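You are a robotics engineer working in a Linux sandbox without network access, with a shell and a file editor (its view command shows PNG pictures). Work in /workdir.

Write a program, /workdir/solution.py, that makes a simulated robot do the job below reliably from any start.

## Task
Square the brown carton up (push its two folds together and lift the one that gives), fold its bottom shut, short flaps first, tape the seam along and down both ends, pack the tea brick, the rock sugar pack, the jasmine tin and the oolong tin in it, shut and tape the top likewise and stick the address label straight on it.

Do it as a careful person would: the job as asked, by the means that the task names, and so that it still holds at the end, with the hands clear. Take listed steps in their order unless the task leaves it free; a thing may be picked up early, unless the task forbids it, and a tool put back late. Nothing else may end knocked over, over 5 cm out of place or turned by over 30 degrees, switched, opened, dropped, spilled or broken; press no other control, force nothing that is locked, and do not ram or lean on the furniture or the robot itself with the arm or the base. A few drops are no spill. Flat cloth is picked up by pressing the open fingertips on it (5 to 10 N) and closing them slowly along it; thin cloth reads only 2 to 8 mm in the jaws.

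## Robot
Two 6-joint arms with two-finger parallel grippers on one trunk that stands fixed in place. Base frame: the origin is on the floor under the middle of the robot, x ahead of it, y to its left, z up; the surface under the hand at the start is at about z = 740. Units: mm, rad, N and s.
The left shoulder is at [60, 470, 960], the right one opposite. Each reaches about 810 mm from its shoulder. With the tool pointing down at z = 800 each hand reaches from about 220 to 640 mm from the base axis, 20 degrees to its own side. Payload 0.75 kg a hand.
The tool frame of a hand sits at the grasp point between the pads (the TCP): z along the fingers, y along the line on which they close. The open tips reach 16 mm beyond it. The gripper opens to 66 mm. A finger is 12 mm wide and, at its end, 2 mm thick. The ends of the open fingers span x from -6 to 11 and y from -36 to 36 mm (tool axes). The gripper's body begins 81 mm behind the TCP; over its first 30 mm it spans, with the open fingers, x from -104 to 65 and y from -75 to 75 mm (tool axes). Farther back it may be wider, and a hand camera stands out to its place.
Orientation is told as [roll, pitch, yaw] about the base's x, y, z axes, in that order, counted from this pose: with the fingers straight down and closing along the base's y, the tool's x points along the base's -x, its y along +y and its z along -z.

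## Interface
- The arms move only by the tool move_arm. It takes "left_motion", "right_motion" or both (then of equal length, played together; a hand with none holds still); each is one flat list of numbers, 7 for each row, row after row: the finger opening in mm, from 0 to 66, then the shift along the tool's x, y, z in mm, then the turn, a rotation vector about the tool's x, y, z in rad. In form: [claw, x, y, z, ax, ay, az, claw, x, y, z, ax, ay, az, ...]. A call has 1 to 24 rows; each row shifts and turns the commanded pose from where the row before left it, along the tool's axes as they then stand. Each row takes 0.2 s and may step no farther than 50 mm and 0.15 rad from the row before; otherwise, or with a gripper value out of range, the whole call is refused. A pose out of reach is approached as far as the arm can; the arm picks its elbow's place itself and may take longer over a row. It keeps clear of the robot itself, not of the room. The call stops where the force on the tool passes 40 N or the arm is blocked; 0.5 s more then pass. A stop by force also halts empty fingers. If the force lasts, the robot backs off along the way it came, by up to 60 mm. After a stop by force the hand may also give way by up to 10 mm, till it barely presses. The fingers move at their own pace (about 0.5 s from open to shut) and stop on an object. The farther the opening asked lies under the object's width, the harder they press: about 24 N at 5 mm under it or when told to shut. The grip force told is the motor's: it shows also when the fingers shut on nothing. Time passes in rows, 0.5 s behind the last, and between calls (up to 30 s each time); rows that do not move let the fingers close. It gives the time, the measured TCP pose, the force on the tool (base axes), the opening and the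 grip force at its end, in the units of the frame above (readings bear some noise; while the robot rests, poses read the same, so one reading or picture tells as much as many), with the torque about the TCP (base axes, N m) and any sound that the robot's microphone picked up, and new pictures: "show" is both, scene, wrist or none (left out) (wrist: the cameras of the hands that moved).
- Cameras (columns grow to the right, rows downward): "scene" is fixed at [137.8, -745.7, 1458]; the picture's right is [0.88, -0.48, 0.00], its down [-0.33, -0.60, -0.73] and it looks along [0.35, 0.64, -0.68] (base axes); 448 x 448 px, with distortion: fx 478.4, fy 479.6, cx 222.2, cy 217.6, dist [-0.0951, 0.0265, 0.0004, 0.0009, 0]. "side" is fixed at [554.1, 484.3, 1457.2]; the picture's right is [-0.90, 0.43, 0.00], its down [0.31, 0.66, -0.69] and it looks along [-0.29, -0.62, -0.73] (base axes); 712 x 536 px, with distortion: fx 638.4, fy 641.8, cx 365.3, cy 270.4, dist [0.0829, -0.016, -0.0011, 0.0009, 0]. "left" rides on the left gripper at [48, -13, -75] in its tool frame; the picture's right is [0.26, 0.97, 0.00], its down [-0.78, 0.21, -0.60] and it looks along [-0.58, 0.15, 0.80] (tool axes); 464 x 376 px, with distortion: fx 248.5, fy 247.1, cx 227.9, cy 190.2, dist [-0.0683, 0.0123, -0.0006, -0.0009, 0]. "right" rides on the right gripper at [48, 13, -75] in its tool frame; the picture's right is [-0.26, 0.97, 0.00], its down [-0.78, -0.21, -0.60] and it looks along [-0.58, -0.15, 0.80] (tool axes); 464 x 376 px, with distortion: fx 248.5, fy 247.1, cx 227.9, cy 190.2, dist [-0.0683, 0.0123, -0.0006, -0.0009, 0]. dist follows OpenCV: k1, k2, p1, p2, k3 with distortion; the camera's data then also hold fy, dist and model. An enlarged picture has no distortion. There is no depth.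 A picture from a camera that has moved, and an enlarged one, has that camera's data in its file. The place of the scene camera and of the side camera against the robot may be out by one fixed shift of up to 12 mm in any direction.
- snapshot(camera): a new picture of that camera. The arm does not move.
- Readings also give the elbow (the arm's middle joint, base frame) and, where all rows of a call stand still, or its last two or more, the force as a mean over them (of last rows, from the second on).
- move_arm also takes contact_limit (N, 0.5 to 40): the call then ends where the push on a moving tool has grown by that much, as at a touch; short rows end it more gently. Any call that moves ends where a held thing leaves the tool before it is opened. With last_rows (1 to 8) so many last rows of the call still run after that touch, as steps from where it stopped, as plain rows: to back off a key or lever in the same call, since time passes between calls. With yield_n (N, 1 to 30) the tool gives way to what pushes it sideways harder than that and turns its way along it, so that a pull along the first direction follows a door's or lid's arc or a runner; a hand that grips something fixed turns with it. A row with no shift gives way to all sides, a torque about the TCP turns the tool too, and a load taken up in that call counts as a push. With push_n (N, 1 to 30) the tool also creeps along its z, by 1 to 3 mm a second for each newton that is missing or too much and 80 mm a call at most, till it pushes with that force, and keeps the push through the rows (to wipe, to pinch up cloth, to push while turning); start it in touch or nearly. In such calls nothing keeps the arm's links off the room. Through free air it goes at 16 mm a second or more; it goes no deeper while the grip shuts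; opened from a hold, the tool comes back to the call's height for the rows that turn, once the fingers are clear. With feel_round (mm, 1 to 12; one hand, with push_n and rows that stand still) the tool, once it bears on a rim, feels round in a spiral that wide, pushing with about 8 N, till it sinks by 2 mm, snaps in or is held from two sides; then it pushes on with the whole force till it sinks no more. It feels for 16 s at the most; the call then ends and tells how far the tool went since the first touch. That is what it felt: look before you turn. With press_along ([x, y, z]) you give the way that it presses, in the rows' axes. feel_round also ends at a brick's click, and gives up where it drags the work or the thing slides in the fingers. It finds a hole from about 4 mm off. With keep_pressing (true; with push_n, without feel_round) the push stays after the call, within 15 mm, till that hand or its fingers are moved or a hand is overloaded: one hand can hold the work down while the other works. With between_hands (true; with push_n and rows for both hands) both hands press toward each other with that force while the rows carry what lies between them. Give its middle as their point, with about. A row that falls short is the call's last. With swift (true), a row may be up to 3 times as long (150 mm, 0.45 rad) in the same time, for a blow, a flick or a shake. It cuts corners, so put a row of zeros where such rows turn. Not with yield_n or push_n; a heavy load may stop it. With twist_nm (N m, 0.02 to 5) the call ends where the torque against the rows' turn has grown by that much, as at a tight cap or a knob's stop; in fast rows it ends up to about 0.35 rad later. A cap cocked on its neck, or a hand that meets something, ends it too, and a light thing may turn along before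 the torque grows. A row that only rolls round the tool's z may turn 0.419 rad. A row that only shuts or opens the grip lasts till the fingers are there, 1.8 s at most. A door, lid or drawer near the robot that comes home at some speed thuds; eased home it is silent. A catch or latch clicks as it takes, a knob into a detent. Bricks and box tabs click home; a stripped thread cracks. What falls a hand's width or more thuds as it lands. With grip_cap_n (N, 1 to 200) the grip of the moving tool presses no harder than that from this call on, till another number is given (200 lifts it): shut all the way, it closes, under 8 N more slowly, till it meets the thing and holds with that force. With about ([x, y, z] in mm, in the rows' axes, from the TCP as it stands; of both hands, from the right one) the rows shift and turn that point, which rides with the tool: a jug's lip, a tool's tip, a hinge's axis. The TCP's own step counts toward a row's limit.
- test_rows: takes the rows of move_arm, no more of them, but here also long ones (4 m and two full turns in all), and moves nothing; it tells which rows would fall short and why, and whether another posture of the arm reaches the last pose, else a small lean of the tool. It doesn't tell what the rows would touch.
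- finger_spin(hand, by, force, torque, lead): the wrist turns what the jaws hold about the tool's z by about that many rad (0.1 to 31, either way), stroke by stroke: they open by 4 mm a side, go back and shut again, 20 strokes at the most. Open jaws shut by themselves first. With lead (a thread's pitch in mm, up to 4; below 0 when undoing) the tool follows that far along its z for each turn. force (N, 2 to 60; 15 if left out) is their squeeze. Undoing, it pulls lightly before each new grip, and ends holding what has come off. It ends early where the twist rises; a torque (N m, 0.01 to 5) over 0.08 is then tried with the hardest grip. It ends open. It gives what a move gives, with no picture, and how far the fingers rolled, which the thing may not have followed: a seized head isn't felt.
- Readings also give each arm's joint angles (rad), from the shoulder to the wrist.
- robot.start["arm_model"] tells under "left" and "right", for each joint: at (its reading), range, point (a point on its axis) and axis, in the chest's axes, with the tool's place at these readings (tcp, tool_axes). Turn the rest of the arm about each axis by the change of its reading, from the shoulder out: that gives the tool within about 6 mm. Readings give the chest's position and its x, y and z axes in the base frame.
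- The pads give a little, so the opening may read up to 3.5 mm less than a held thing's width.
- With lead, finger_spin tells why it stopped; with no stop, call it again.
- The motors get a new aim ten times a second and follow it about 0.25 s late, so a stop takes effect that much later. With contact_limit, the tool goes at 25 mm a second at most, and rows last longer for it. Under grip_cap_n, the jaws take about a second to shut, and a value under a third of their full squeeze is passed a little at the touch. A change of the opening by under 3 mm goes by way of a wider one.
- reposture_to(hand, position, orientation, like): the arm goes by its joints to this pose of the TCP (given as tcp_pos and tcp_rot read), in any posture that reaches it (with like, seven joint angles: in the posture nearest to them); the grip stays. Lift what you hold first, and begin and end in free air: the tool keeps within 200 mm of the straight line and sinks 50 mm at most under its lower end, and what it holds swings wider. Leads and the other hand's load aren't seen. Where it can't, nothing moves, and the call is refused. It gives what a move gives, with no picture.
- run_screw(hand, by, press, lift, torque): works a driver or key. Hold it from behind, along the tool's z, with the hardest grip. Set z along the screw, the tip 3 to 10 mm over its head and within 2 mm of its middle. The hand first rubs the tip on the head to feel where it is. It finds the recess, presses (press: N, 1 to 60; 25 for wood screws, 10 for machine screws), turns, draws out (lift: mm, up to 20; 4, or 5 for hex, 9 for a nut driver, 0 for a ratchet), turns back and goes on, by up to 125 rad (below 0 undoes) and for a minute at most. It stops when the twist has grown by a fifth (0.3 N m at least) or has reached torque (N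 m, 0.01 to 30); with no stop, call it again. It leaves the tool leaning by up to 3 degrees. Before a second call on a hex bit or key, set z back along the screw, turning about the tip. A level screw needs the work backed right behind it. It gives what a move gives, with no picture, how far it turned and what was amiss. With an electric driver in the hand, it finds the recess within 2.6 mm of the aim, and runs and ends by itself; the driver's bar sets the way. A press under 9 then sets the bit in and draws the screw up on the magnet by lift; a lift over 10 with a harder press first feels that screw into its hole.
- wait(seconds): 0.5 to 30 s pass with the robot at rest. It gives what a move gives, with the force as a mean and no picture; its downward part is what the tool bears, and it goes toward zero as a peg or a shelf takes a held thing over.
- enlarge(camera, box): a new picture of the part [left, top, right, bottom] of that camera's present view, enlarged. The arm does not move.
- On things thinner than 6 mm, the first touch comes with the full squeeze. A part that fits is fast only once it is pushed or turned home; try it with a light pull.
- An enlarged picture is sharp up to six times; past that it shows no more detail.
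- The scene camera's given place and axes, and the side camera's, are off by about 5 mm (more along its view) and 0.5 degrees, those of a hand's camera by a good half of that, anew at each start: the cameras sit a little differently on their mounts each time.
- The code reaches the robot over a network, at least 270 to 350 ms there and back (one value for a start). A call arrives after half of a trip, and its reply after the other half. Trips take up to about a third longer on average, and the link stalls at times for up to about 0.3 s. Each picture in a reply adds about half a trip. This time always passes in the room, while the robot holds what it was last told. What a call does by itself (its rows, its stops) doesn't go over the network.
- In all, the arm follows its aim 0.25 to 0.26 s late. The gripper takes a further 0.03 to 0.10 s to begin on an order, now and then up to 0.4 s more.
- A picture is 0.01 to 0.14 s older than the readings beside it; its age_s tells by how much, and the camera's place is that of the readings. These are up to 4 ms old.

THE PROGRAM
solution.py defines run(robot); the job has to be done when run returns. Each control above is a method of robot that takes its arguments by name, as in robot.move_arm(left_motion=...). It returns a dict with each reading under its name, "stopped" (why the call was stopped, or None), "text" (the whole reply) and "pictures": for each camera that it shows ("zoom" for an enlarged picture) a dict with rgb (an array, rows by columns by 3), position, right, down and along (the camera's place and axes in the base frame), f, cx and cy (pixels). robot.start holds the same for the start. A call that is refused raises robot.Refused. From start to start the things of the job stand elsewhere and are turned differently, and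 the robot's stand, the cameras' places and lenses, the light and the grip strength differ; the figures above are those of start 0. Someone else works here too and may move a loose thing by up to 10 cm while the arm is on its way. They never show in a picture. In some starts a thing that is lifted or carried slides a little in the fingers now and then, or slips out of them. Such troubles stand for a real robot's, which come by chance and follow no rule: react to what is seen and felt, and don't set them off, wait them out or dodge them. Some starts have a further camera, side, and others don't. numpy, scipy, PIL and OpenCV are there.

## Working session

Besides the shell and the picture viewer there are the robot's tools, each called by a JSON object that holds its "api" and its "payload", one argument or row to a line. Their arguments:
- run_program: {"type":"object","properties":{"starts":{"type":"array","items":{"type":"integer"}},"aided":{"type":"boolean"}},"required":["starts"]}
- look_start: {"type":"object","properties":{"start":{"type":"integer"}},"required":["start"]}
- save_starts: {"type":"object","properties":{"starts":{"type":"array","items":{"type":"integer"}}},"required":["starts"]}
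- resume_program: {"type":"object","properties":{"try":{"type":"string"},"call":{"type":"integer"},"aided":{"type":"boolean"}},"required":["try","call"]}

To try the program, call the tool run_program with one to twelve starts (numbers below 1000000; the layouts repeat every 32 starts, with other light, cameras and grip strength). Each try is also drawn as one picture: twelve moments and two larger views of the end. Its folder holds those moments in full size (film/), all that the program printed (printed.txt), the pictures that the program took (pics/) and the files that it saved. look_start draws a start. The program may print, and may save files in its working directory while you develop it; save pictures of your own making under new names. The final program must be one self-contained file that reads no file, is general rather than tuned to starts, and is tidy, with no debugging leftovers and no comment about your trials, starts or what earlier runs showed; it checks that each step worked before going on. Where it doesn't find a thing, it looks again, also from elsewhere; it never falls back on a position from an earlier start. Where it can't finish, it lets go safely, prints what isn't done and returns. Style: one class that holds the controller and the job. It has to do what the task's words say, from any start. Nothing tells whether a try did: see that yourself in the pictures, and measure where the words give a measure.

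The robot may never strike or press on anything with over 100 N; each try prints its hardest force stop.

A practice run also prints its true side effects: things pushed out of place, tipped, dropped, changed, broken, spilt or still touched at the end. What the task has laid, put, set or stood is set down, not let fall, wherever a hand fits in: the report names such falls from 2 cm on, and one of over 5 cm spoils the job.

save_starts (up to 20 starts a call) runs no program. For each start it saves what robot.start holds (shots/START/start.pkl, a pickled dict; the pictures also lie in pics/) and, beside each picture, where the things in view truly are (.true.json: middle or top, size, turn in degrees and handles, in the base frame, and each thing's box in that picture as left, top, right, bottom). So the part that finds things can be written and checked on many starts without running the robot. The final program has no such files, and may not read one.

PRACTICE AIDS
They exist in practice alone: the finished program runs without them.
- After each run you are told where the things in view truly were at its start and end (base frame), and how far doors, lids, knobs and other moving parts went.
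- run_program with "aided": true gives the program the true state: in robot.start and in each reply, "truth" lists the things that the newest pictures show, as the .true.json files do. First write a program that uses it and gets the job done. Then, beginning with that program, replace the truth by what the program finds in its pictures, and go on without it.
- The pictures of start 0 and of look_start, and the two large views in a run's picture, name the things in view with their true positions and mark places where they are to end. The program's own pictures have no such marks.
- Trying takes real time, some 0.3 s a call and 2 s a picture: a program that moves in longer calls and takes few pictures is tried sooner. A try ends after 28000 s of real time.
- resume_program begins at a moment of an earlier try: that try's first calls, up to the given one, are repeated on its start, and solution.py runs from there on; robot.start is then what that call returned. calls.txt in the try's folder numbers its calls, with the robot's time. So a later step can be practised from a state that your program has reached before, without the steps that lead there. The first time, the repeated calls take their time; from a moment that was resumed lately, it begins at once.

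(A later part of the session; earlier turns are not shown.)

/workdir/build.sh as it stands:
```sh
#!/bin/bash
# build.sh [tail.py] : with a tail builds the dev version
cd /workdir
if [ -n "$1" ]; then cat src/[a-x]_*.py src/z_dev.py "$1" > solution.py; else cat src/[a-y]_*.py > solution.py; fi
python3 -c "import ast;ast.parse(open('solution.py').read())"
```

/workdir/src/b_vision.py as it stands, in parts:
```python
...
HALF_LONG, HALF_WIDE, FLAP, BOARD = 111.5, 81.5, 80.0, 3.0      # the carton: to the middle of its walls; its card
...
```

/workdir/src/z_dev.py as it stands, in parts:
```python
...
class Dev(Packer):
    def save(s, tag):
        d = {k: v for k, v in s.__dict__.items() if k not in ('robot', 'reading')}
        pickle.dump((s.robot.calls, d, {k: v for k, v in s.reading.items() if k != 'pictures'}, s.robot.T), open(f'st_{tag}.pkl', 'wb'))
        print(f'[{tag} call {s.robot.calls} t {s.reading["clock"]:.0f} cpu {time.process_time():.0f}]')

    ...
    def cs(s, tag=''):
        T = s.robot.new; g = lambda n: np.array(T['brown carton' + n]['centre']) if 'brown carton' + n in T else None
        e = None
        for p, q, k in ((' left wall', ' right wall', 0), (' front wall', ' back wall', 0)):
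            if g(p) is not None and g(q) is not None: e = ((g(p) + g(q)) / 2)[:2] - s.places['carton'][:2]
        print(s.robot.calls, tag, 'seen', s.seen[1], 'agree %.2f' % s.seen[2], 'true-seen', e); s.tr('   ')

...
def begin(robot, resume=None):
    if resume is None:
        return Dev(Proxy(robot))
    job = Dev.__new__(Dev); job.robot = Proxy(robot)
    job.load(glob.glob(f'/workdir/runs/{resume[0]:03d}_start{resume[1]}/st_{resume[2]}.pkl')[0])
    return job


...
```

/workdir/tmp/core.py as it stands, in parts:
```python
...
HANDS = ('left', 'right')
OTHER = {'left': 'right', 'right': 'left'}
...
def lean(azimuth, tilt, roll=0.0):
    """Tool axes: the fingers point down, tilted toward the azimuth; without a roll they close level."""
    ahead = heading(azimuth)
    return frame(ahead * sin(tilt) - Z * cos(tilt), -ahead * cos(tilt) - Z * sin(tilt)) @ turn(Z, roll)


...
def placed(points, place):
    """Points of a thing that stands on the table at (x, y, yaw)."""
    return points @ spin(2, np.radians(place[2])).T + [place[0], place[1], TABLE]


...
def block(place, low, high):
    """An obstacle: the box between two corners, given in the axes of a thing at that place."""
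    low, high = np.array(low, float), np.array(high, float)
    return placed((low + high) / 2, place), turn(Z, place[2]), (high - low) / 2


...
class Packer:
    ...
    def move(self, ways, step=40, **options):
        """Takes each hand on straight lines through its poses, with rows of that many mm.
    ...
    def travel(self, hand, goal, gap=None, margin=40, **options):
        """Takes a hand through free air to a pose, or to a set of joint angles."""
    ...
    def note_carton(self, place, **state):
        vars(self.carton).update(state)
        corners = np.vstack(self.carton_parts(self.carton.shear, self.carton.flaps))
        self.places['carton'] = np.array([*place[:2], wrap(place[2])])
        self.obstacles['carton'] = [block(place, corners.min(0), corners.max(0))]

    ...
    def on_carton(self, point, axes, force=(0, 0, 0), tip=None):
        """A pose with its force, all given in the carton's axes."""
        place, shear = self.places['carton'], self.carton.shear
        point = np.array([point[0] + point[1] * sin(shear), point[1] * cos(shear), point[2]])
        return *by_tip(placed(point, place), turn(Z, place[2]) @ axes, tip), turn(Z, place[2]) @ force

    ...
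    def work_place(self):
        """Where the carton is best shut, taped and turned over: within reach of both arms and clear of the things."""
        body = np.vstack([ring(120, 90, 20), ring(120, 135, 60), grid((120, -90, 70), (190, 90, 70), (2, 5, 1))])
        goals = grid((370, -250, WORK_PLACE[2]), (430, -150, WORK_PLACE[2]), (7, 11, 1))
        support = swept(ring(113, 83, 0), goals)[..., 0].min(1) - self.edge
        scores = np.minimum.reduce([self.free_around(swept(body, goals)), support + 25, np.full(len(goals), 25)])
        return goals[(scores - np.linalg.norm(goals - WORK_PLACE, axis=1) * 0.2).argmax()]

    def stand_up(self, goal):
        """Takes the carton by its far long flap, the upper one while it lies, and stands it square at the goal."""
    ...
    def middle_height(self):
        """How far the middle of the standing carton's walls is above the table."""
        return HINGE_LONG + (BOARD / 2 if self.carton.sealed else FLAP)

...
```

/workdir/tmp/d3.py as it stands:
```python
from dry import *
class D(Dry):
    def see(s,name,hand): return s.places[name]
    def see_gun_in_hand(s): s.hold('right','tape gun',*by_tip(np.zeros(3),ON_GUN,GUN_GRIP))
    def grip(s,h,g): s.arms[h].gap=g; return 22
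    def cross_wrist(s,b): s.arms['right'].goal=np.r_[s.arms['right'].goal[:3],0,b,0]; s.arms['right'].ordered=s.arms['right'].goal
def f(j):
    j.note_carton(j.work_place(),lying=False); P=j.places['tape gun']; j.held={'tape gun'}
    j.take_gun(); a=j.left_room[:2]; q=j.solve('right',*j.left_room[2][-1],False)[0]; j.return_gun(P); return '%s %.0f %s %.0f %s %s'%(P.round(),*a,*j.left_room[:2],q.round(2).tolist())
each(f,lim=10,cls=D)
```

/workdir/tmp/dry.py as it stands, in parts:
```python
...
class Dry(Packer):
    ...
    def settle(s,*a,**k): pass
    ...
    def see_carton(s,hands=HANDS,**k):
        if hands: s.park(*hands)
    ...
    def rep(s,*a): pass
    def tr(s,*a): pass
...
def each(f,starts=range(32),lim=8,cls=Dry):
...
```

```bash
cd /workdir; cat src/d_square.py src/e_shut.py
```

```text
    # --------------------------------------------------------------------------------------------------- squaring

    def see_flat(self):
        self.park()
        self.note_flat(find_flat(self.snap(*HANDS, 'scene'), self.places['carton']))
        return self.places['carton']

    def fold_poses(self, place):
        """Poses with the shut fingertips at the folds: two of the left hand at the one that stays, with its tips
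        turned thin and turned broad, and one of the right hand at the one that gives."""
        stays, gives = placed(X * -190, place), placed(X * 190, place)
        return (by_tip(stays + Z, lean(place[2], 28, -90)), by_tip(stays + Z * 3, lean(place[2], 29, 180)),
                by_tip(gives + Z * 4, lean(place[2] + 180, 22, 180), TIP_EDGE))

    def flat_goal(self, place):
        """Where the flat carton leaves room for both hands and for its own opening."""
        rim = np.vstack([ring(190, 130, 8), grid((-145, -130, 8), (145, 130, 8), (4, 2, 1))])
        walls = [grid((-190 - up, -130, up), (0, 130, 0), (1, 9, 1)) for up in np.linspace(0, 115, 5)]
        poses = self.fold_poses((0, 0, 0))
        hands = [position - Z * TABLE + hand_points(0) @ axes.T + X * away
                 for (position, axes), away in zip(poses, (-10, -10, 15))]
        goals = np.vstack([place, grid((340, -330, -102), (440, -180, -72), (6, 16, 6))])
        room = self.free_around(swept(np.vstack([rim, *walls, *hands]), goals))
        change = goals - place
        change[:, 2] = wrap(change[:, 2])
        way = np.min([self.free_around(swept(rim, place + change * t)) for t in (0.2, 0.4, 0.6, 0.8)], 0)
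        support = swept(grid((-200, -50, 0), (200, 50, 0)), goals)[..., 0].min(1) - self.edge
        wrists = swept([backed(poses[0], HAND_LENGTH)[0] - Z * TABLE], goals)[:, 0] - self.arms['left'].shift
        reach = UPPER_ARM + FOREARM - np.linalg.norm(wrists - SHOULDER['left'], axis=1)
        scores = np.minimum.reduce([room, way + 10, support + 5, reach - 12, np.full(len(goals), 16)])
        scores -= np.linalg.norm((goals - FLAT_PLACE) * (0.1, 0.06, 0.35), axis=1)
        scores[0] += 5
        return goals[scores.argmax()]

    def dragging_ways(self, stops):
        """Poses in which the shut fingertips of each hand follow a spot of the flat carton through those places."""
        def way(hand, spots):
            def plan(points, swing, tilt):
                return [by_tip(point, lean(bearing(points[2] - SHOULDER[hand]) + swing, tilt)) for point in points]

            return self.choose(hand, plan, spots, (0, 20, -20, 40), (25, 35, 45, 52), gap=0,
                               ignore=('table', 'carton', OTHER[hand]))

        tracks = np.swapaxes(swept(np.vstack([ring(150, 85, 9), ring(110, 40, 9)]), stops), 0, 1)
        left = way('left', tracks[np.linalg.norm(tracks - SHOULDER['left'], axis=2).max(1).argsort()[:16]])
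        opposite = 1.5 * placed(np.zeros(3), stops[0]) - 0.5 * left[0][0]
        return {'left': left, 'right': way('right', tracks[np.linalg.norm(tracks[:, 0] - opposite, axis=1).argsort()[:3]])}

    def slide_flat(self):
        """Slides the flat carton under two fingertips to where it can be opened."""
        share = 1.0
        for _ in range(5):
            place = self.see_flat()
            change = self.flat_goal(place) - place
            change[2] = wrap(change[2])
            if not change.any():
                return
            stops = place + np.linspace(0, min(share, 45 / (abs(change[2]) + 1)), 5)[:, None] * change
            try:
                ways, share = self.dragging_ways(stops), 1.0
            except Trouble:
                share /= 2
                continue
            for hand, way in ways.items():
                self.travel(hand, shifted(way[0], Z * 30), 0)
            self.settle(*HANDS, within=4)
            self.move({hand: [(*way[0], Z * -6)] for hand, way in ways.items()}, step=12)
            drag = {hand: unit(way[-1][0] - way[0][0]) * 1.5 - Z * 6 for hand, way in ways.items()}
            self.move({hand: [(*pose, drag[hand]) for pose in way[1:]] for hand, way in ways.items()}, step=12)
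            self.move({hand: [(*shifted(way[-1], Z * 70), Z * 0)] for hand, way in ways.items()})
            self.note_flat(stops[-1])
        self.see_flat()

    def touch_down(self, hand, pose, force):
        """Lowers a hand to a pose on a surface, and tells by how much the surface is higher than was thought."""
        self.go(hand, (*shifted(pose, -Z * 3), -Z * force), step=8)
        return self.pose(hand)[0][2] - pose[0][2]

    def open_tube(self, height):
        """Pushes the flat carton's folds together and lifts the one that gives, on past upright as card springs back.

        The fold only gives if the right fingertips, that high above the table, meet it between its two layers.
        """
        place = self.places['carton']
        toward = -heading(place[2])
        left, broad, right = self.fold_poses(place)
        left, right = shifted(left, toward * 12), shifted(right, -toward * 14)
        self.travel('left', shifted(left, Z * 45), 0)
        self.travel('right', shifted(right, Z * 45), 0)
        self.move({'left': [shifted(left, Z * 14)], 'right': [shifted(right, Z * 14)]}, step=15)
        self.settle(*HANDS, within=2.5)
        if self.touch_down('left', left, 6) > 4:
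            raise Trouble('the left fingertips came down on something')
        right = shifted(right, Z * (self.touch_down('right', right, 12) + height))
        self.go('right', (*right, Z * 0), step=8)
        self.settle('right', within=1)
        left, right = shifted(left, -toward * 10 - Z * 3), shifted(right, toward * 14)
        self.move({'left': [(*left, -Z * 6), (*left, -Z * 6 - toward * 12)],
                   'right': [right, (*right, toward * 15)]}, step=5)
        self.rep('push'); self.tr()
        hinge = placed(X * 30 + Z * 3, place) + toward * 4

        def arc(angle, push, down=0.0, radius=160.0):
            point = hinge + radius * (Z * sin(angle) - toward * cos(angle))
            return *by_tip(point, right[1], TIP_EDGE), toward * push - Z * down

        self.go('right', shifted(right, Z * 22), step=3)
        self.rep('lift'); self.tr()
        self.move({'left': [(*left, -Z * 6 - toward * 3)], 'right': [arc(25, 7)]}, step=5)
        self.go('right', arc(40, 6, 1), step=6)
        self.rep('40'); self.tr()
        if np.dot(self.tip('right') - hinge, -toward) > 140:
            self.move({'left': [(*left, Z * 0), shifted(left, toward * 15), shifted(left, toward * 15 + Z * 70)],
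                       'right': [(*right, toward * 3), (*shifted(right, -toward * 15), Z * 0),
                                 shifted(right, Z * 70 - toward * 15)]}, step=10)
            raise Trouble('the fold did not give')
        left = shifted(broad, toward * 8 - Z * 3)
        self.move({'left': [left], 'right': [arc(50, 6, 3)]}, step=16)
        self.go('right', arc(60, 6, 6), arc(72, 6, 11), arc(84, 5, 18), step=8)
        self.rep('84'); self.tr()
        self.move({'left': [(*shifted(left, toward * 8 + Z * 12), Z * 0), shifted(left, toward * 35 + Z * 60),
                            shifted(left, toward * 110 + Z * 150), shifted(left, toward * 170 + Z * 200)],
                   'right': [arc(87, 4, 19), arc(93, 2, 18), arc(99, 0, 15), arc(105, 0, 12)]}, step=25)
        self.rep('105'); self.tr()
        self.go('right', arc(115, 0, 9), arc(125, 0, 7), arc(134, 0, 7), step=8)
        self.rep('137'); self.tr()
        self.go('right', arc(125, 0, 4), arc(110, 0, 3), arc(98, 0, 2), arc(90, 0, 0, 166), step=6)
        self.go('right', arc(84, 0, 0, 180), arc(78, 0, 0, 215), step=10)
        self.note_carton(np.r_[placed(X * -80, place)[:2], place[2] + 180], lying=True, shear=5, flaps=[0] * 4)

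    def work_place(self):
        """Where the carton is best shut, taped and turned over: within reach of both arms and clear of the things."""
        body = np.vstack([ring(120, 90, 20), ring(120, 135, 60), grid((120, -90, 70), (190, 90, 70), (2, 5, 1))])
        goals = grid((370, -250, WORK_PLACE[2]), (430, -150, WORK_PLACE[2]), (7, 11, 1))
        support = swept(ring(113, 83, 0), goals)[..., 0].min(1) - self.edge
        scores = np.minimum.reduce([self.free_around(swept(body, goals)), support + 25, np.full(len(goals), 25)])
        return goals[(scores - np.linalg.norm(goals - WORK_PLACE, axis=1) * 0.2).argmax()]

    def stand_up(self, goal):
        """Takes the carton by its far long flap, the upper one while it lies, and stands it square at the goal."""
        carton, start = self.carton, self.places['carton']
        far = self.middle_height()
        change = np.r_[goal[:2] - start[:2], wrap(goal[2] - start[2])]

        def plan(along, skew, roll):
            poses = []
            for t, lift in ((0, 0), (0.02, 8), (0.2, 14), (0.4, 12), (0.6, 10), (0.8, 10), (1, 10)):
                tilt, shear = 90 * (1 - t) * carton.lying, carton.shear * (1 - t)
                height = far * cos(tilt) + (HALF_WIDE * cos(shear) + 1.5) * sin(tilt) + lift
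                point = turn(X, -tilt) @ (along - HALF_WIDE * sin(shear), -HALF_WIDE * cos(shear), HINGE_LONG + FLAP - 15)
                axes = turn(X, -tilt * 8 / 9) @ turn(Y, skew) @ DOWN @ turn(Z, roll)
                poses.append((placed(point + Z * height, start + change * t), turn(Z, start[2] + change[2] * t) @ axes))
            return [backed(poses[0], 50)] + poses + [shifted(poses[-1], Z * 42)]

        way = self.choose('right', plan, (0, 25, 50), (0, -15, 15, -30, 30), (0, 180), gap=50, ignore=('carton',))
        self.travel('right', way[0], 50)
        self.settle('right')
        self.go('right', way[1], step=20)
        if not 1 < self.grip('right', 0) < 7:
            self.grip('right', 50)
            self.go('right', way[0])
            raise Trouble('the flap was missed')
        self.go('right', *way[2:-1], step=18)
        self.settle('right', within=3)
        self.go('right', (*shifted(way[-2], -Z * 10), -Z * 2), step=6)
        self.note_carton(goal, lying=False, shear=0.0)
        self.rep('set'); self.tr()
        if not carton.sealed:
            push = [self.on_carton((HALF_LONG + off, 55, far + 25), lean(180, 33)) for off in (62, -12, 40)]
            self.travel('left', push[0][:2], 0)
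            self.go('left', push[1], step=8)
            self.rep('square'); self.tr()
            self.go('left', push[2], step=8)
            self.rep('back'); self.tr()
        self.grip('right', 40)
        self.go('right', (*way[-1], Z * 0))

    # ------------------------------------------------------------------------------------------------------ shutting

    def middle_height(self):
        """How far the middle of the standing carton's walls is above the table."""
        return HINGE_LONG + (BOARD / 2 if self.carton.sealed else FLAP)

    def flap_point(self, outward, across, angle, radius, off=5.0):
        """A point off the outer face of the upper flap on that side, when the flap is folded by that angle."""
        reach, hinge = (HALF_LONG, HINGE_SHORT) if outward[0] else (HALF_WIDE, HINGE_LONG)
        return (outward * (reach - radius * sin(angle) + off * cos(angle)) + across
                + Z * (self.middle_height() + hinge + radius * cos(angle) + off * sin(angle)))

    def fold_short_flaps(self):
        """Folds both short flaps in against each other; then the open right fingers take over and hold both."""
        self.note_carton(self.places['carton'] - (0, 0, self.carton.shear / 2), shear=0.0)
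        upright, finger = turn(Z, -10) @ turn(X, -5) @ frame(-Z, -Y), np.array([2.5, WIDE / 2, 16])
        left, right = [], []
        for angle, off, push, down in ((0, 28, 0, 0), (0, 5, 0, 0), (25, 4, 2, 2), (50, 4, 2, 4), (75, 3, 1, 5), (100, 2, 0, 5)):
            left.append(self.on_carton(self.flap_point(X, Y * 3, angle * 1.05, 62 - angle / 10, off + 2),
                                       lean(180, 51), (-push, 0, -down)))
            right.append(self.on_carton(self.flap_point(-X, Y * (6 + angle / 8), angle, 62, off), upright, (push, 0, -down), finger))
        self.travel('left', left[0][:2], 0)
        self.travel('right', shifted(right[0], Z * 55), WIDE)
        self.go('right', right[0], step=20)
        self.settle(*HANDS, within=2.5)
        for k in range(1, 6):
            self.move({'left': left[k:k + 1], 'right': right[k:k + 1]}, step=9)
            self.rep('pushed'); self.tr()
        self.settle(*HANDS, within=4)
        self.rep('shorts'); self.tr()
        self.go('right', self.on_carton((0, 19, self.middle_height() + HINGE_SHORT - 11), upright, (0, 0, -7)), step=5)
        self.rep('centre'); self.robot.snapshot(camera='side'); self.tr()
        self.go('left', (*shifted(left[-1], Z * 25), Z * 0), backed(shifted(left[-1], Z * 25), 100), step=15)
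        self.rep('handed'); self.robot.snapshot(camera='side'); self.tr()

    def fold_long_flaps(self):
        """The left hand pinches the far long flap and turns it over the short ones, which frees the right hand to shut
        the near one. Then the open left fingers shut the far flap and hold both down."""
        def pinch(angle, down):
            point = self.flap_point(-Y, X * 86, angle, 46, 0)
            return self.on_carton(point, turn(X, -angle) @ lean(180, 47), (0, 0, -down), np.zeros(3))

        self.travel('left', backed(pinch(0, 0), 75), 56, margin=15)
        self.settle('left', within=3)
        self.go('left', pinch(0, 0), step=20)
        self.settle('left', within=3)
        self.grip('left', 0)
        self.rep('pinch'); self.tr()
        self.go('left', pinch(16, 2), pinch(32, 4), pinch(46, 6), step=9)
        self.rep('rolled'); self.robot.snapshot(camera='side'); self.tr()
        self.go('right', (*shifted(self.aim('right'), Z * 30), Z * 0), shifted(self.aim('right'), Z * 130), step=15)
        self.rep('up'); self.tr()
        right = [self.on_carton(self.flap_point(Y, X * 5, angle, radius, off), lean(-90, 55), (0, -push, -down))
                 for angle, radius, off, push, down in ((0, 68, 32, 0, 0), (0, 68, 6, 0, 0), (25, 66, 5, 2, 2.5),
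                                                        (50, 62, 5, 2, 4.5), (75, 58, 5, 1, 6), (93, 56, 5, 0, 7))]
        self.travel('right', right[0][:2], 0)
        self.settle('right', within=3)
        self.go('right', *right[1:], step=9)
        self.rep('near'); self.robot.snapshot(camera='side'); self.tr()
        self.go('left', pinch(62, 4), step=9)
        self.robot.wait(seconds=10)
        self.go('left', pinch(40, 0), step=9)
        self.grip('left', 24)
        self.go('left', backed(self.aim('left'), 75), step=15)
        self.rep('out'); self.robot.snapshot(camera='side'); self.tr()
        outer = np.array([2.5, 26, 16])
        left = [self.on_carton(self.flap_point(-Y, X * 70, angle, radius, off), lean(180, 50), (0, push, -down), outer)
                for angle, radius, off, push, down in ((15, 68, 25, 0, 0), (28, 68, 5, 0, 0), (45, 68, 4, 2.5, 2.5),
                                                       (62, 67, 4, 2.5, 4.5), (78, 62, 3, 1, 6), (91, 56, 2, 0, 11))]
        self.arms['left'].gap = 52
        self.go('left', backed(left[0], 70), left[0])
        self.settle('left', within=3)
        for pose in left[1:]:
            self.move({'left': [pose], 'right': [(*right[-1][:2], right[-1][2] - pose[2] * (0.7, 0.7, 0))]}, step=9)
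            self.rep('far'); self.tr()
        self.go('right', (*backed(right[-1], 15), Z * 0), backed(right[-1], 90))
        self.note_carton(self.places['carton'], flaps=[90] * 4)
        self.rep('held'); self.robot.snapshot(camera='side'); self.tr()
```

```bash
cd /workdir; cat src/f_tape.py src/z_dev.py; cat tmp/dry.py; cat tmp/d4.py; cat tmp/off.py
```

```text
    # ------------------------------------------------------------------------------------------------------- taping

    def gun_way(self, place, side):
        """Places of the gun that tip it up on its nose, as the fingers cannot hold it level, and swing it round."""
        nose, ahead = placed(GUN_NOSE, place), bearing(GUN_STAND - SHOULDER['right'])
        change = wrap(ahead + side * 30 - place[2])
        stops = [(nose + (GUN_STAND - nose) * t, place[2] + change * t, 45 * t) for t in np.linspace(0, 1, 6)]
        stops += [(GUN_STAND + Z * min(swing, 95), ahead + side * swing, 45) for swing in range(45, 181, 15)]
        turned = [(point, turn(Z, yaw) @ turn(Y, pitch)) for point, yaw, pitch in stops]
        return [by_tip(point, axes, GUN_NOSE) for point, axes in turned]

    def skewed(self, place, skew):
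        """The gun's place once it has been turned about the spot where it is gripped."""
        return np.r_[(placed(GUN_GRIP, place) - heading(place[2] + skew) * GUN_GRIP[0])[:2], place[2] + skew]

    def cross_wrist(self, bend):
        """Takes the right wrist through its straight posture to that bend."""
        arm = self.arms['right']
        begin = np.r_[arm.goal[:3], arm.offset[3], arm.goal[4], arm.offset[5]]
        arm.goal, arm.trim = np.r_[begin[:4], bend, begin[5]], np.zeros(6)
        for joints in (begin, arm.goal):
            self.play({'right': [self.order('right', joints, arm.force)]})
        if np.abs(self.joints('right') - arm.goal).max() > 0.25:
            self.take_over('right')
            raise Trouble('the wrist did not bend over')

    def see_gun_in_hand(self):
        """Measures how the gun sits in the fingers, by its red handle and the rim of its hub."""
        view, (position, axes) = self.snap('right')[0], self.pose('right')
        hub = drum(130, 26, 37, 52, 53)
        parts = [grid((-55, -10, 14), (71.5, 10, 42)), hub[hub[:, 0] < 120]]

        def seat(values):
            own = rotation(np.radians([0, *values[2:]])) @ ON_GUN
            return by_tip(np.array([values[0], 0, values[1]]), own, GUN_GRIP)

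        def shape(values):
            origin, own = seat(values)
            return [position + (origin + part @ own.T) @ axes.T for part in parts]

        fits = [fit([view], shape, (*guess, 0), (10, 8, 10, 4), (9, 4, 2, 1.2), inside='pink', outside=('not pink',))
                for guess in ((0, 0, 0), (0, 12, 0), (14, 0, 0), (12, 10, 0), (28, 0, 0), (0, 0, -14))]
        values, agreeing = max(fits, key=lambda result: result[1])
        self.seen = [view], values, agreeing, shape(values)
        if agreeing < 0.3 or self.opening('right') < 12:
            raise Trouble('the tape gun is not in the hand')
        self.hold('right', 'tape gun', *seat(values))
        print('   in hand', values, round(agreeing, 2), self.true_gun())

    def take_gun(self):
        """Picks up the tape gun and lets it hang from the level right hand."""
        place = self.see('tape gun', 'right')

        def plan(skew, side):
            way = [(origin + axes @ GUN_GRIP, axes @ ON_GUN) for origin, axes in self.gun_way(self.skewed(place, skew), side)]
            return [shifted(way[0], Z * 70)] + way

        way = self.choose('right', plan, (0, 3, -3, 6, -6, 9, -9), (1, -1), enough=6, gap=44, ignore=('tape gun', 'table'))
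        self.travel('right', way[0], 44)
        self.settle('right')
        self.go('right', way[1], step=14)
        self.settle('right')
        if not 15 < self.grip('right', 0) < 27:
            self.grip('right', 50)
            self.go('right', way[0])
            raise Trouble('the tape gun was missed')
        self.see_gun_in_hand()
        self.go('right', *way[2:7], step=16)
        self.see_gun_in_hand()
        self.go('right', *way[7:], step=22)
        self.see_gun_in_hand()
        self.cross_wrist(-0.45)
        self.see_gun_in_hand()

    def return_gun(self, place):
        """Lays the gun down at that place, by the way that it was picked up."""
        def plan(skew, side):
            way = [self.carrying('right', *stop) for stop in self.gun_way(self.skewed(place, skew), side)]
            return way[::-1] + [backed(way[0], 75)]

        self.see_gun_in_hand()
        way = self.choose('right', plan, (0, 3, -3, 6, -6, 9, -9, 13, -13), (1, -1), enough=6, flipped=False, ignore=('table',))
        joints = self.solve('right', *way[0], False)[0]
        self.travel('right', np.r_[joints[:3], 0, -0.45, 0])
        self.cross_wrist(0.45)
        self.go('right', *way[:-6], step=22)
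        self.go('right', *way[-6:-1], step=16)
        self.arms['right'].load = EMPTY
        self.go('right', way[-2])
        self.grip('right', 44)
        self.go('right', way[-1], step=20)
        self.note('tape gun', place)

    def top_height(self):
        return self.middle_height() + HINGE_LONG + BOARD

    def press_flaps(self):
        """Holds both long flaps down with the open left fingers."""
        top = self.top_height()
        poses = [self.on_carton((70, 0, top + up), lean(180, 50), (0, 0, -down)) for up, down in ((80, 0), (45, 0), (20, 5), (0, 11))]
        self.travel('left', poses[0][:2], 52)
        self.settle('left', within=3)
        self.go('left', *poses[1:], step=9)
        self.note_carton(self.places['carton'], flaps=[90] * 4)

    def rolling(self, along, up, angle, push=(0, 0), dip=0.0):
        """The pose that has the gun's roller there, measured from the middle of the carton's top, and pushes so."""
        load = self.arms['right'].load
        return self.on_carton((along, 0, self.top_height() + up), turn(X, dip) @ gun_axes(angle) @ load.axes.T,
                              (push[0], 0, push[1]), load.tip)

    def lay_tape(self):
        """Runs the gun up one end, along the seam and down the other end, and draws it away to cut the tape."""
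        end, roll = HALF_LONG + BOARD / 2, self.rolling
        wall = end + ROLLER
        self.travel('right', roll(-wall - 40, -64, 235)[:2], margin=30)
        self.settle('right', within=3)
        self.see_gun_in_hand()
        self.go('right', roll(-wall - 18, -64, 235))
        self.settle('right')
        for pose in (roll(-wall, -64, 235, (4, 0)), roll(-wall, -35, 235, (4, 0)), roll(-wall, -4, 230, (4, 0)),
                     roll(-wall + 2, 9, 222, (3.5, 0)), roll(-end + 4, ROLLER, 205, (2.5, -1)), roll(-end + 13, ROLLER, 190, (1, -6)),
                     roll(-80, ROLLER, 182, (0, -7)), roll(-45, ROLLER, 180, (0, -7)), roll(-10, ROLLER, 178, (0, -7))):
            self.go('right', pose, step=8); self.gun_rep()
        self.robot.snapshot(camera='scene')
        if np.linalg.norm(self.tip('right') - placed((-10, 0, self.top_height() + ROLLER), self.places['carton'])) > 22:
            raise Trouble('the roller is caught')
        top = self.top_height()
        self.go('left', (*shifted(self.aim('left'), Z * 12), Z * 0), backed(shifted(self.aim('left'), Z * 30), 60), step=15)

        def plan(swing, tilt, along):
            return [self.on_carton((along, -67, top + up), lean(180 - swing, tilt, -90), (0, 0, -down)) for up, down in ((35, 0), (0, 12))]

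        way = self.choose('left', plan, (40, 33, 26), (60, 52, 68), (85, 97), gap=0, ignore=('carton', 'right'))
        print(self.left_room[:2])
        self.travel('left', way[0][:2], 0, margin=20)
        self.settle('left', within=3)
        self.go('left', way[1], step=9)
        for pose in (roll(40, ROLLER, 175, (0, -7)), roll(end - 5, ROLLER, 168, (0, -7)), roll(wall + 1, 9, 150, (0, -3)),
                     roll(wall + 6, -3, 115), roll(wall + 5, -20, 100), roll(wall, -21, 100, (-4, 0)), roll(wall, -45, 100, (-4, 0)),
                     roll(wall, -70, 102, (-4, 0))):
            self.go('right', pose, step=8); self.gun_rep()
        self.robot.snapshot(camera='side')
        for pose in (roll(end + 50, -60, 115), roll(end + 90, -20, 135), roll(end + 100, 60, 150)):
            self.go('right', pose, step=12); self.gun_rep()
        self.go('left', (*shifted(way[1], Z * 20), Z * 0), step=10)
        self.go('right', roll(end + 60, 90, 175))
        self.see_gun_in_hand()


# DEV -------------------------------------------------------------------------------------------------------------
import pickle, glob, time, traceback
np.set_printoptions(precision=1, suppress=True, linewidth=200)


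class Proxy:
    def __init__(s, robot):
        s.robot, s.start, s.Refused, s.calls, s.T, s.new = robot, robot.start, robot.Refused, 0, {}, {}
        s.note(robot.start)

    def note(s, r):
        s.new = {t['name']: t for t in r.get('truth', [])} or s.new
        s.T.update(s.new)

    def __getattr__(s, k):
        def f(**a):
            s.calls += 1
            r = getattr(s.robot, k)(**a)
            s.note(r)
            return r
        return f


class Dev(Packer):
    def save(s, tag):
        d = {k: v for k, v in s.__dict__.items() if k not in ('robot', 'reading')}
        pickle.dump((s.robot.calls, d, {k: v for k, v in s.reading.items() if k != 'pictures'}, s.robot.T), open(f'st_{tag}.pkl', 'wb'))
        print(f'[{tag} call {s.robot.calls} t {s.reading["clock"]:.0f} cpu {time.process_time():.0f}]')

    def load(s, path):
        s.robot.calls, d, s.reading, T = pickle.load(open(path, 'rb'))
        for a in d['arms'].values():
            if not hasattr(a.load, 'weight'): a.load = EMPTY
        s.__dict__.update(d); s.robot.T = {**T, **s.robot.T}

    def tr(s, tag=''):
        T = s.robot.T; c = T.get('brown carton'); e = ''
        if c and not s.carton.lying:
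            P = s.places['carton']; d = np.array(c['centre'][:2]) - P[:2]; yaw = P[2] + wrap(c['yaw'] - P[2], 180)
            n = heading(yaw + 90)[:2]; d = d - n * 81.5 * np.sign(d @ n)
            e = 'off(a,y,yaw) %.0f %.0f %.0f z %.0f tilt %.0f' % (d @ heading(P[2])[:2], d @ heading(P[2] + 90)[:2], yaw - P[2], c['centre'][2], c['tilt'])
        print('   ', tag, e or c and (np.array(c['centre']), c['yaw'], c['tilt']), ' '.join(''.join(w[0] for w in k.split()[2:4]).upper() + '=%.0f' % t['now'] for k, t in sorted(T.items()) if 'now' in t and abs(t['now']) > 1.5 and k.split()[2:4] not in (['back', 'wall'], ['right', 'wall'])))

    def cs(s, tag=''):
        T = s.robot.new; g = lambda n: np.array(T['brown carton' + n]['centre']) if 'brown carton' + n in T else None
        e = None
        for p, q, k in ((' left wall', ' right wall', 0), (' front wall', ' back wall', 0)):
            if g(p) is not None and g(q) is not None: e = ((g(p) + g(q)) / 2)[:2] - s.places['carton'][:2]
        print(s.robot.calls, tag, 'seen', s.seen[1], 'agree %.2f' % s.seen[2], 'true-seen', e); s.tr('   ')

    def rep(s, tag='', *hands):
        print(s.robot.calls, tag, *[f"{h[0]} F{np.round(s.reading[h + '_force'])} lag{(s.pose(h)[0] - s.aim(h)[0]).round()} g{s.opening(h):.0f}" for h in hands or HANDS], [l[-12:] for l in s.reading['text'].split('\n') if 'heard' in l] or '')


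def begin(robot, resume=None):
    if resume is None:
        return Dev(Proxy(robot))
    job = Dev.__new__(Dev); job.robot = Proxy(robot)
    job.load(glob.glob(f'/workdir/runs/{resume[0]:03d}_start{resume[1]}/st_{resume[2]}.pkl')[0])
    return job


def guarded(f):
    def run(robot):
        try:
            f(robot)
        except Exception:
            print(traceback.format_exc()[-700:])
    return run


def true_gun(s):
    t = s.robot.new.get('red tape gun')
    if not t or s.arms['right'].load.name != 'tape gun': return ''
    o, a = s.carried('right')
    return 'true-held handle', np.array(t['handles'][0]) - (o + a @ [0, 0, 29]), 'centre', np.array(t['centre']) - (o + a @ [93.5, 17, 29]), 'tilt', t['tilt'], round(np.degrees(np.arccos(a[2, 2])))
Dev.true_gun = true_gun


def gun_rep(s):
    P = s.places['carton']; R = turn(Z, P[2]); f = lambda p: (p - placed(Z * s.top_height(), P)) @ R
    a = s.aim('right'); t = s.robot.new.get('red tape gun'); e = ''
    if t:
        h, c = np.array(t['handles'][0]), np.array(t['centre']); d = (c - h) @ R
        e = 'handle err %s phi %.0f' % (((h - s.carried('right')[0] - s.carried('right')[1] @ [0, 0, 29]) @ R).round(), np.degrees(np.arctan2(-d[0], d[2])) % 360 + 10.3)
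    print(s.robot.calls, 'aim', f(a[0] + a[1] @ s.arms['right'].load.tip).round(), 'at', f(s.tip('right')).round(), 'F', (s.reading['right_force'] @ R).round(), e, [l[-12:] for l in s.reading['text'].split('\n') if 'heard' in l] or '', s.brief())
Dev.gun_rep = gun_rep


def brief(s):
    c = s.robot.new.get('brown carton')
    if not c: return ''
    P = s.places['carton']; d = np.array(c['centre'][:2]) - P[:2]; yaw = P[2] + wrap(c['yaw'] - P[2], 180)
    n = heading(yaw + 90)[:2]; d = d - n * 81.5 * np.sign(d @ n)
    return 'box %.0f %.0f %.0f' % (d @ heading(P[2])[:2], d @ heading(P[2] + 90)[:2], yaw - P[2])
Dev.brief = brief

from off import *
import traceback
LAY2=pickle.load(open('tmp/lay2.pkl','rb'))
class Null:
    def __getattr__(s,k): return lambda *a,**k:None
class Dry(Packer):
    def __init__(s,n):
        s.arms={h:SimpleNamespace(offset=np.zeros(6),shift=np.zeros(3),gap=WIDE,load=EMPTY,goal=PARKED[h],trim=np.zeros(6),force=np.zeros(3),ordered=PARKED[h]) for h in HANDS}
        s.places,s.obstacles,s.sounds={}, {}, []; s.robot=Null(); s.fixed=['scene']
        s.carton=SimpleNamespace(lying=True,sealed=False,shear=0.0,flaps=[0]*4); s.random=np.random.default_rng(0)
        P,s.edge=LAY2[n]; s.note_flat(P['carton'])
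        for k in P:
            if k!='carton': s.note(k,P[k])
        s.home=dict(s.places); s.worst={}; s.stage=''; s.held=set(); s.log=[]; s.setup()
    def setup(s): pass
    def told_joints(s,h): return s.arms[h].goal
    def order(s,h,q,f): return q
    def play(s,tracks,**o):
        for h,t in tracks.items():
            a=s.arms[h]; Q=np.vstack([np.linspace(p,q,3)[1:] for p,q in zip([a.ordered]+list(t[:-1]),t)]); a.ordered=t[-1]
            c,r=s.spheres(h,Q); fn=sys._getframe(); names=[]
            while fn: names.append(fn.f_code.co_name); fn=fn.f_back
            st=[n for n in names if n not in('play','move','go','shift','grip','park','touch_down','grasp','look_at','look_from')]
            st=st[0] if st[0]!='travel' else 'travel/'+st[1]
            for k,b in list(s.obstacles.items())+[('body',ROBOT_BODY)]:
                if k!='carton' and k not in s.held:
                    d=min((distance_to(x,c)-r).min() for x in b); key=(st,h[0],k); s.worst[key]=min(s.worst.get(key,99),d)
            key=(st,h[0],'joint'); s.worst[key]=min(s.worst.get(key,99),(joint_room(Q).min()+.1)*100)
            key=(st,h[0],'reach'); s.worst[key]=min(s.worst.get(key,99),(UPPER_ARM+FOREARM-np.linalg.norm(forward(h,Q)[3]-SHOULDER[h],axis=1)).min())
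            key=(st,h[0],'base'); s.worst[key]=min(s.worst.get(key,99),np.linalg.norm((forward(h,Q)[3]-SHOULDER[h])[:,:2],axis=1).min()-175)
        (c,r),(c2,r2)=[s.spheres(h,s.arms[h].goal) for h in HANDS]; key=(st,'','arms'); s.worst[key]=min(s.worst.get(key,99),(cdist(c,c2)-r[:,None]-r2).min())
    def settle(s,*a,**k): pass
    def opening(s,h): return 3
    def touch_down(s,h,pose,f): s.go(h,pose); return 0
    def see_flat(s): s.park(); return s.places['carton']
    def see_carton(s,hands=HANDS,**k):
        if hands: s.park(*hands)
    def why(s,h,poses,gap=None,flipped=None):
        for p in poses:
            q,sl=s.solve(h,p[0],p[1],flipped); c,r=s.spheres(h,q,gap)
            D={k:min((distance_to(x,c)-r).min() for x in b) for k,b in list(s.obstacles.items())+[('body',ROBOT_BODY)]}; D['table']=(c[:,2]-r).min()-TABLE
            c2,r2=s.spheres(OTHER[h],s.arms[OTHER[h]].goal); D['other']=(cdist(c,c2)-r[:,None]-r2).min()
            print(p[0].round(),q.round(2).tolist(),'slack %.0f jr %.2f base %.0f'%(sl,joint_room(q),np.linalg.norm((forward(h,q)[3]-SHOULDER[h])[:2])),{k:round(v) for k,v in D.items() if v<25})
    def rep(s,*a): pass
    def tr(s,*a): pass
    def show(s,lim=8): return '; '.join('%s %s %s %.0f'%(*k,v) for k,v in s.worst.items() if v<lim)
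def each(f,starts=range(32),lim=8,cls=Dry):
    from multiprocessing import Pool
    global _one
    def _one(n):
        j=cls(n); t=time.time(); e=''
        try: e=f(j) or ''
        except Trouble as x: e='!! %s @%s'%(x,[fr.name for fr in traceback.extract_tb(x.__traceback__)][2:5])
        return '%d %s | %s'%(n,e,j.show(lim))
    _one.__qualname__='_one'
    with Pool(2) as p:
        for r in p.imap(_one,starts): print(r)
from dry import *
exec(open('tmp/d3.py').read().split('def f(j)')[0])
D.gun_rep=lambda s:None
def f(j):
    j.note_carton(j.work_place(),lying=False,flaps=[88,88,52,52]); j.held={'tape gun'}
    j.take_gun(); j.press_flaps(); j.lay_tape()
each(f,starts=[20,0,14],lim=15,cls=D)
import sys,time,pickle,json,glob,os; sys.path.insert(0,'tmp')
os.system('cat src/[a-x]_*.py > tmp/core.py')
from core import *
np.set_printoptions(precision=1,suppress=True,linewidth=200)
def load(n,s,tag):
    c,d,r,T=pickle.load(open(f'runs/{n:03d}_start{s}/st_{tag}.pkl','rb')); j=Packer.__new__(Packer); j.__dict__.update(d); j.reading=r; j.T=T; return j
def draw(v,shapes=(),z=1.0,gain=1.3):
    im=cv2.resize((v.rgb*gain).clip(0,255).astype(np.uint8),None,fx=z,fy=z,interpolation=cv2.INTER_CUBIC)
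    for parts in shapes:
        for p in outline(v,parts)[1]: cv2.circle(im,tuple(((p+.5)*z*8-4).astype(int)),6,(0,255,0),-1,shift=3)
    return im
def sheet(ims,cols,out='tmp/o.png'):
    h,w=max(i.shape[0] for i in ims),max(i.shape[1] for i in ims); S=np.zeros((-(-len(ims)//cols)*h,cols*w,3),np.uint8)
    for k,i in enumerate(ims): S[k//cols*h:k//cols*h+i.shape[0],k%cols*w:k%cols*w+i.shape[1]]=i; cv2.putText(S,str(k),(k%cols*w+3,k//cols*h+14),0,.5,(255,255,0))
    cv2.imwrite(out,S[...,::-1])
```

```bash
cd /workdir; cat > src/g_turn.py <<'EOF'

    def tip_over(self):
        """Lifts the carton between two fingertips, off its middle, so that it swings round onto its far wall."""
        place, middle, axle = self.places['carton'], self.middle_height(), (45.0, -12.5)
        rest = HALF_WIDE + BOARD / 2 + axle[0]
        stops = [(45, axle[0], middle + axle[1], 0), (2, axle[0], middle + axle[1], 0), (2, axle[0], middle + axle[1], 8),
                 (2, 35, 150, 8), (2, 20, 185, 8), (2, 10, 205, 8), (2, 10, 160, 8), (2, 10, rest - 2, 8),
                 (2, 10, rest - 2, 0), (45, 10, rest, 0)]
        self.obstacles['sweep'] = [block(place, (-92, -170, 0), (92, 190, 340))]

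        def way(hand, side, swings, tilts):
            def plan(swing, tilt):
                return [self.on_carton((side * (HALF_LONG + off), y, z), lean(90 + side * 90 + swing, tilt),
                                       (-side * push, 0, 0)) for off, y, z, push in stops]

            return self.choose(hand, plan, swings, tilts, gap=0, ignore=('carton', OTHER[hand]))

        try:
            ways = {'left': way('left', 1, (-10, -20, 0, -30, 10), (60, 66, 54, 72, 48)),
                    'right': way('right', -1, (-25, -32, -39, -18), (64, 70, 58, 52))}
        finally:
            del self.obstacles['sweep']
        for hand, own in ways.items():
            self.travel(hand, own[0][:2], 0, margin=30)
        self.settle(*HANDS, within=3)
        for k in range(1, len(stops)):
            self.move({hand: own[k:k + 1] for hand, own in ways.items()}, step=10)
            self.rep(str(stops[k])); self.tr()
        self.note_carton(np.r_[placed(Y * (10 + axle[1]), place)[:2], place[2]], lying=True, sealed=True, flaps=[0] * 4)
EOF
cat > tmp/d5.py <<'EOF'
from dry import *
class D(Dry):
    def choose(s,*a,**k):
        try: return Dry.choose(s,*a,**k)
        finally: s.log.append('%s %.0f %s'%(a[0][0],s.left_room[0],s.left_room[1]))
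def f(j):
    j.note_carton(j.work_place(),lying=False,flaps=[90]*4)
    j.tip_over(); j.see_carton(); j.stand_up(j.work_place())
    return str(j.places['carton'])+' '+' '.join(j.log)
each(f,lim=12,cls=D)
EOF
OMP_NUM_THREADS=1 python3 tmp/d5.py
```

```text
0 [ 380. -180.  110.] l 18 [-10, 60] r 18 [-25, 64] r 15 [25, 0, 0] | travel/see_carton r base 7
1 [ 400. -170.  110.] l 18 [-10, 60] r 18 [-25, 64] r 17 [0, 15, 0] | travel/see_carton r base 7
2 [ 410. -170.  110.] l 18 [-10, 60] r 18 [-25, 64] r 19 [25, 0, 0] | travel/see_carton r base 7
3 [ 410. -170.  110.] l 18 [-10, 60] r 18 [-25, 64] r 19 [25, 0, 0] | travel/see_carton r base 7
4 [ 400. -170.  110.] l 18 [-10, 60] r 18 [-25, 64] r 17 [0, 15, 0] | travel/see_carton r base 7
5 [ 400. -170.  110.] l 18 [-10, 60] r 18 [-25, 64] r 17 [0, 15, 0] | travel/see_carton r base 7
6 [ 400. -170.  110.] l 18 [-10, 60] r 18 [-25, 64] r 17 [0, 15, 0] | travel/see_carton r base 7
7 [ 400. -170.  110.] l 18 [-10, 60] r 18 [-25, 64] r 17 [0, 15, 0] | travel/see_carton r base 7
8 [ 400. -180.  110.] l 18 [-10, 60] r 18 [-25, 64] r 17 [0, 15, 0] | travel/see_carton r base 7
9 [ 400. -170.  110.] l 18 [-10, 60] r 18 [-25, 64] r 17 [0, 15, 0] | travel/see_carton r base 7
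10 [ 400. -170.  110.] l 18 [-10, 60] r 18 [-25, 64] r 17 [0, 15, 0] | travel/see_carton r base 7
11 [ 400. -170.  110.] l 18 [-10, 60] r 18 [-25, 64] r 17 [0, 15, 0] | travel/see_carton r base 7
12 [ 400. -170.  110.] l 18 [-10, 60] r 18 [-25, 64] r 17 [0, 15, 0] | travel/see_carton r base 7
13 [ 400. -170.  110.] l 18 [-10, 60] r 18 [-25, 64] r 17 [0, 15, 0] | travel/see_carton r base 7
14 [ 420. -210.  110.] l 18 [-10, 60] r 18 [-25, 64] r 21 [0, 15, 0] | travel/see_carton r base 7
15 [ 400. -170.  110.] l 18 [-10, 60] r 18 [-25, 64] r 17 [0, 15, 0] | travel/see_carton r base 7
16 [ 400. -170.  110.] l 18 [-10, 60] r 18 [-25, 64] r 17 [0, 15, 0] | travel/see_carton r base 7
17 [ 410. -170.  110.] l 18 [-10, 60] r 18 [-25, 64] r 19 [25, 0, 0] | travel/see_carton r base 7
18 [ 400. -170.  110.] l 18 [-10, 60] r 18 [-25, 64] r 17 [0, 15, 0] | travel/see_carton r base 7
19 [ 400. -170.  110.] l 18 [-10, 60] r 18 [-25, 64] r 17 [0, 15, 0] | travel/see_carton r base 7
20 [ 400. -190.  110.] l 18 [-10, 60] r 18 [-25, 64] r 17 [0, 15, 0] | travel/see_carton r base 7
21 [ 400. -170.  110.] l 18 [-10, 60] r 18 [-25, 64] r 17 [0, 15, 0] | travel/see_carton r base 7
22 [ 400. -170.  110.] l 18 [-10, 60] r 18 [-25, 64] r 17 [0, 15, 0] | travel/see_carton r base 7
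23 [ 400. -170.  110.] l 18 [-10, 60] r 18 [-25, 64] r 17 [0, 15, 0] | travel/see_carton r base 7
24 [ 400. -170.  110.] l 18 [-10, 60] r 18 [-25, 64] r 17 [0, 15, 0] | travel/see_carton r base 7
25 [ 410. -170.  110.] l 18 [-10, 60] r 18 [-25, 64] r 19 [25, 0, 0] | travel/see_carton r base 7
26 [ 410. -210.  110.] l 18 [-10, 60] r 18 [-25, 64] r 17 [0, 15, 0] | travel/see_carton r base 7
27 [ 400. -170.  110.] l 18 [-10, 60] r 18 [-25, 64] r 17 [0, 15, 0] | travel/see_carton r base 7
28 [ 400. -170.  110.] l 18 [-10, 60] r 18 [-25, 64] r 17 [0, 15, 0] | travel/see_carton r base 7
29 [ 400. -170.  110.] l 18 [-10, 60] r 18 [-25, 64] r 17 [0, 15, 0] | travel/see_carton r base 7
30 [ 400. -170.  110.] l 18 [-10, 60] r 18 [-25, 64] r 17 [0, 15, 0] | travel/see_carton r base 7
31 [ 400. -170.  110.] l 18 [-10, 60] r 18 [-25, 64] r 17 [0, 15, 0] | travel/see_carton r base 7
```

```bash
cd /workdir; cat > tmp/run.py <<'EOF'

@guarded
def run(robot):
    j = begin(robot, (85, 20, 'returned'))
    j.see_carton(); j.cs('before')
    j.tip_over()
    j.see_carton(); j.cs('lying')
    j.save('lying')
    j.stand_up(j.work_place())
    j.see_carton(); j.cs('up')
    j.save('up')
EOF
./build.sh tmp/run.py
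```

```text
(no output)
```

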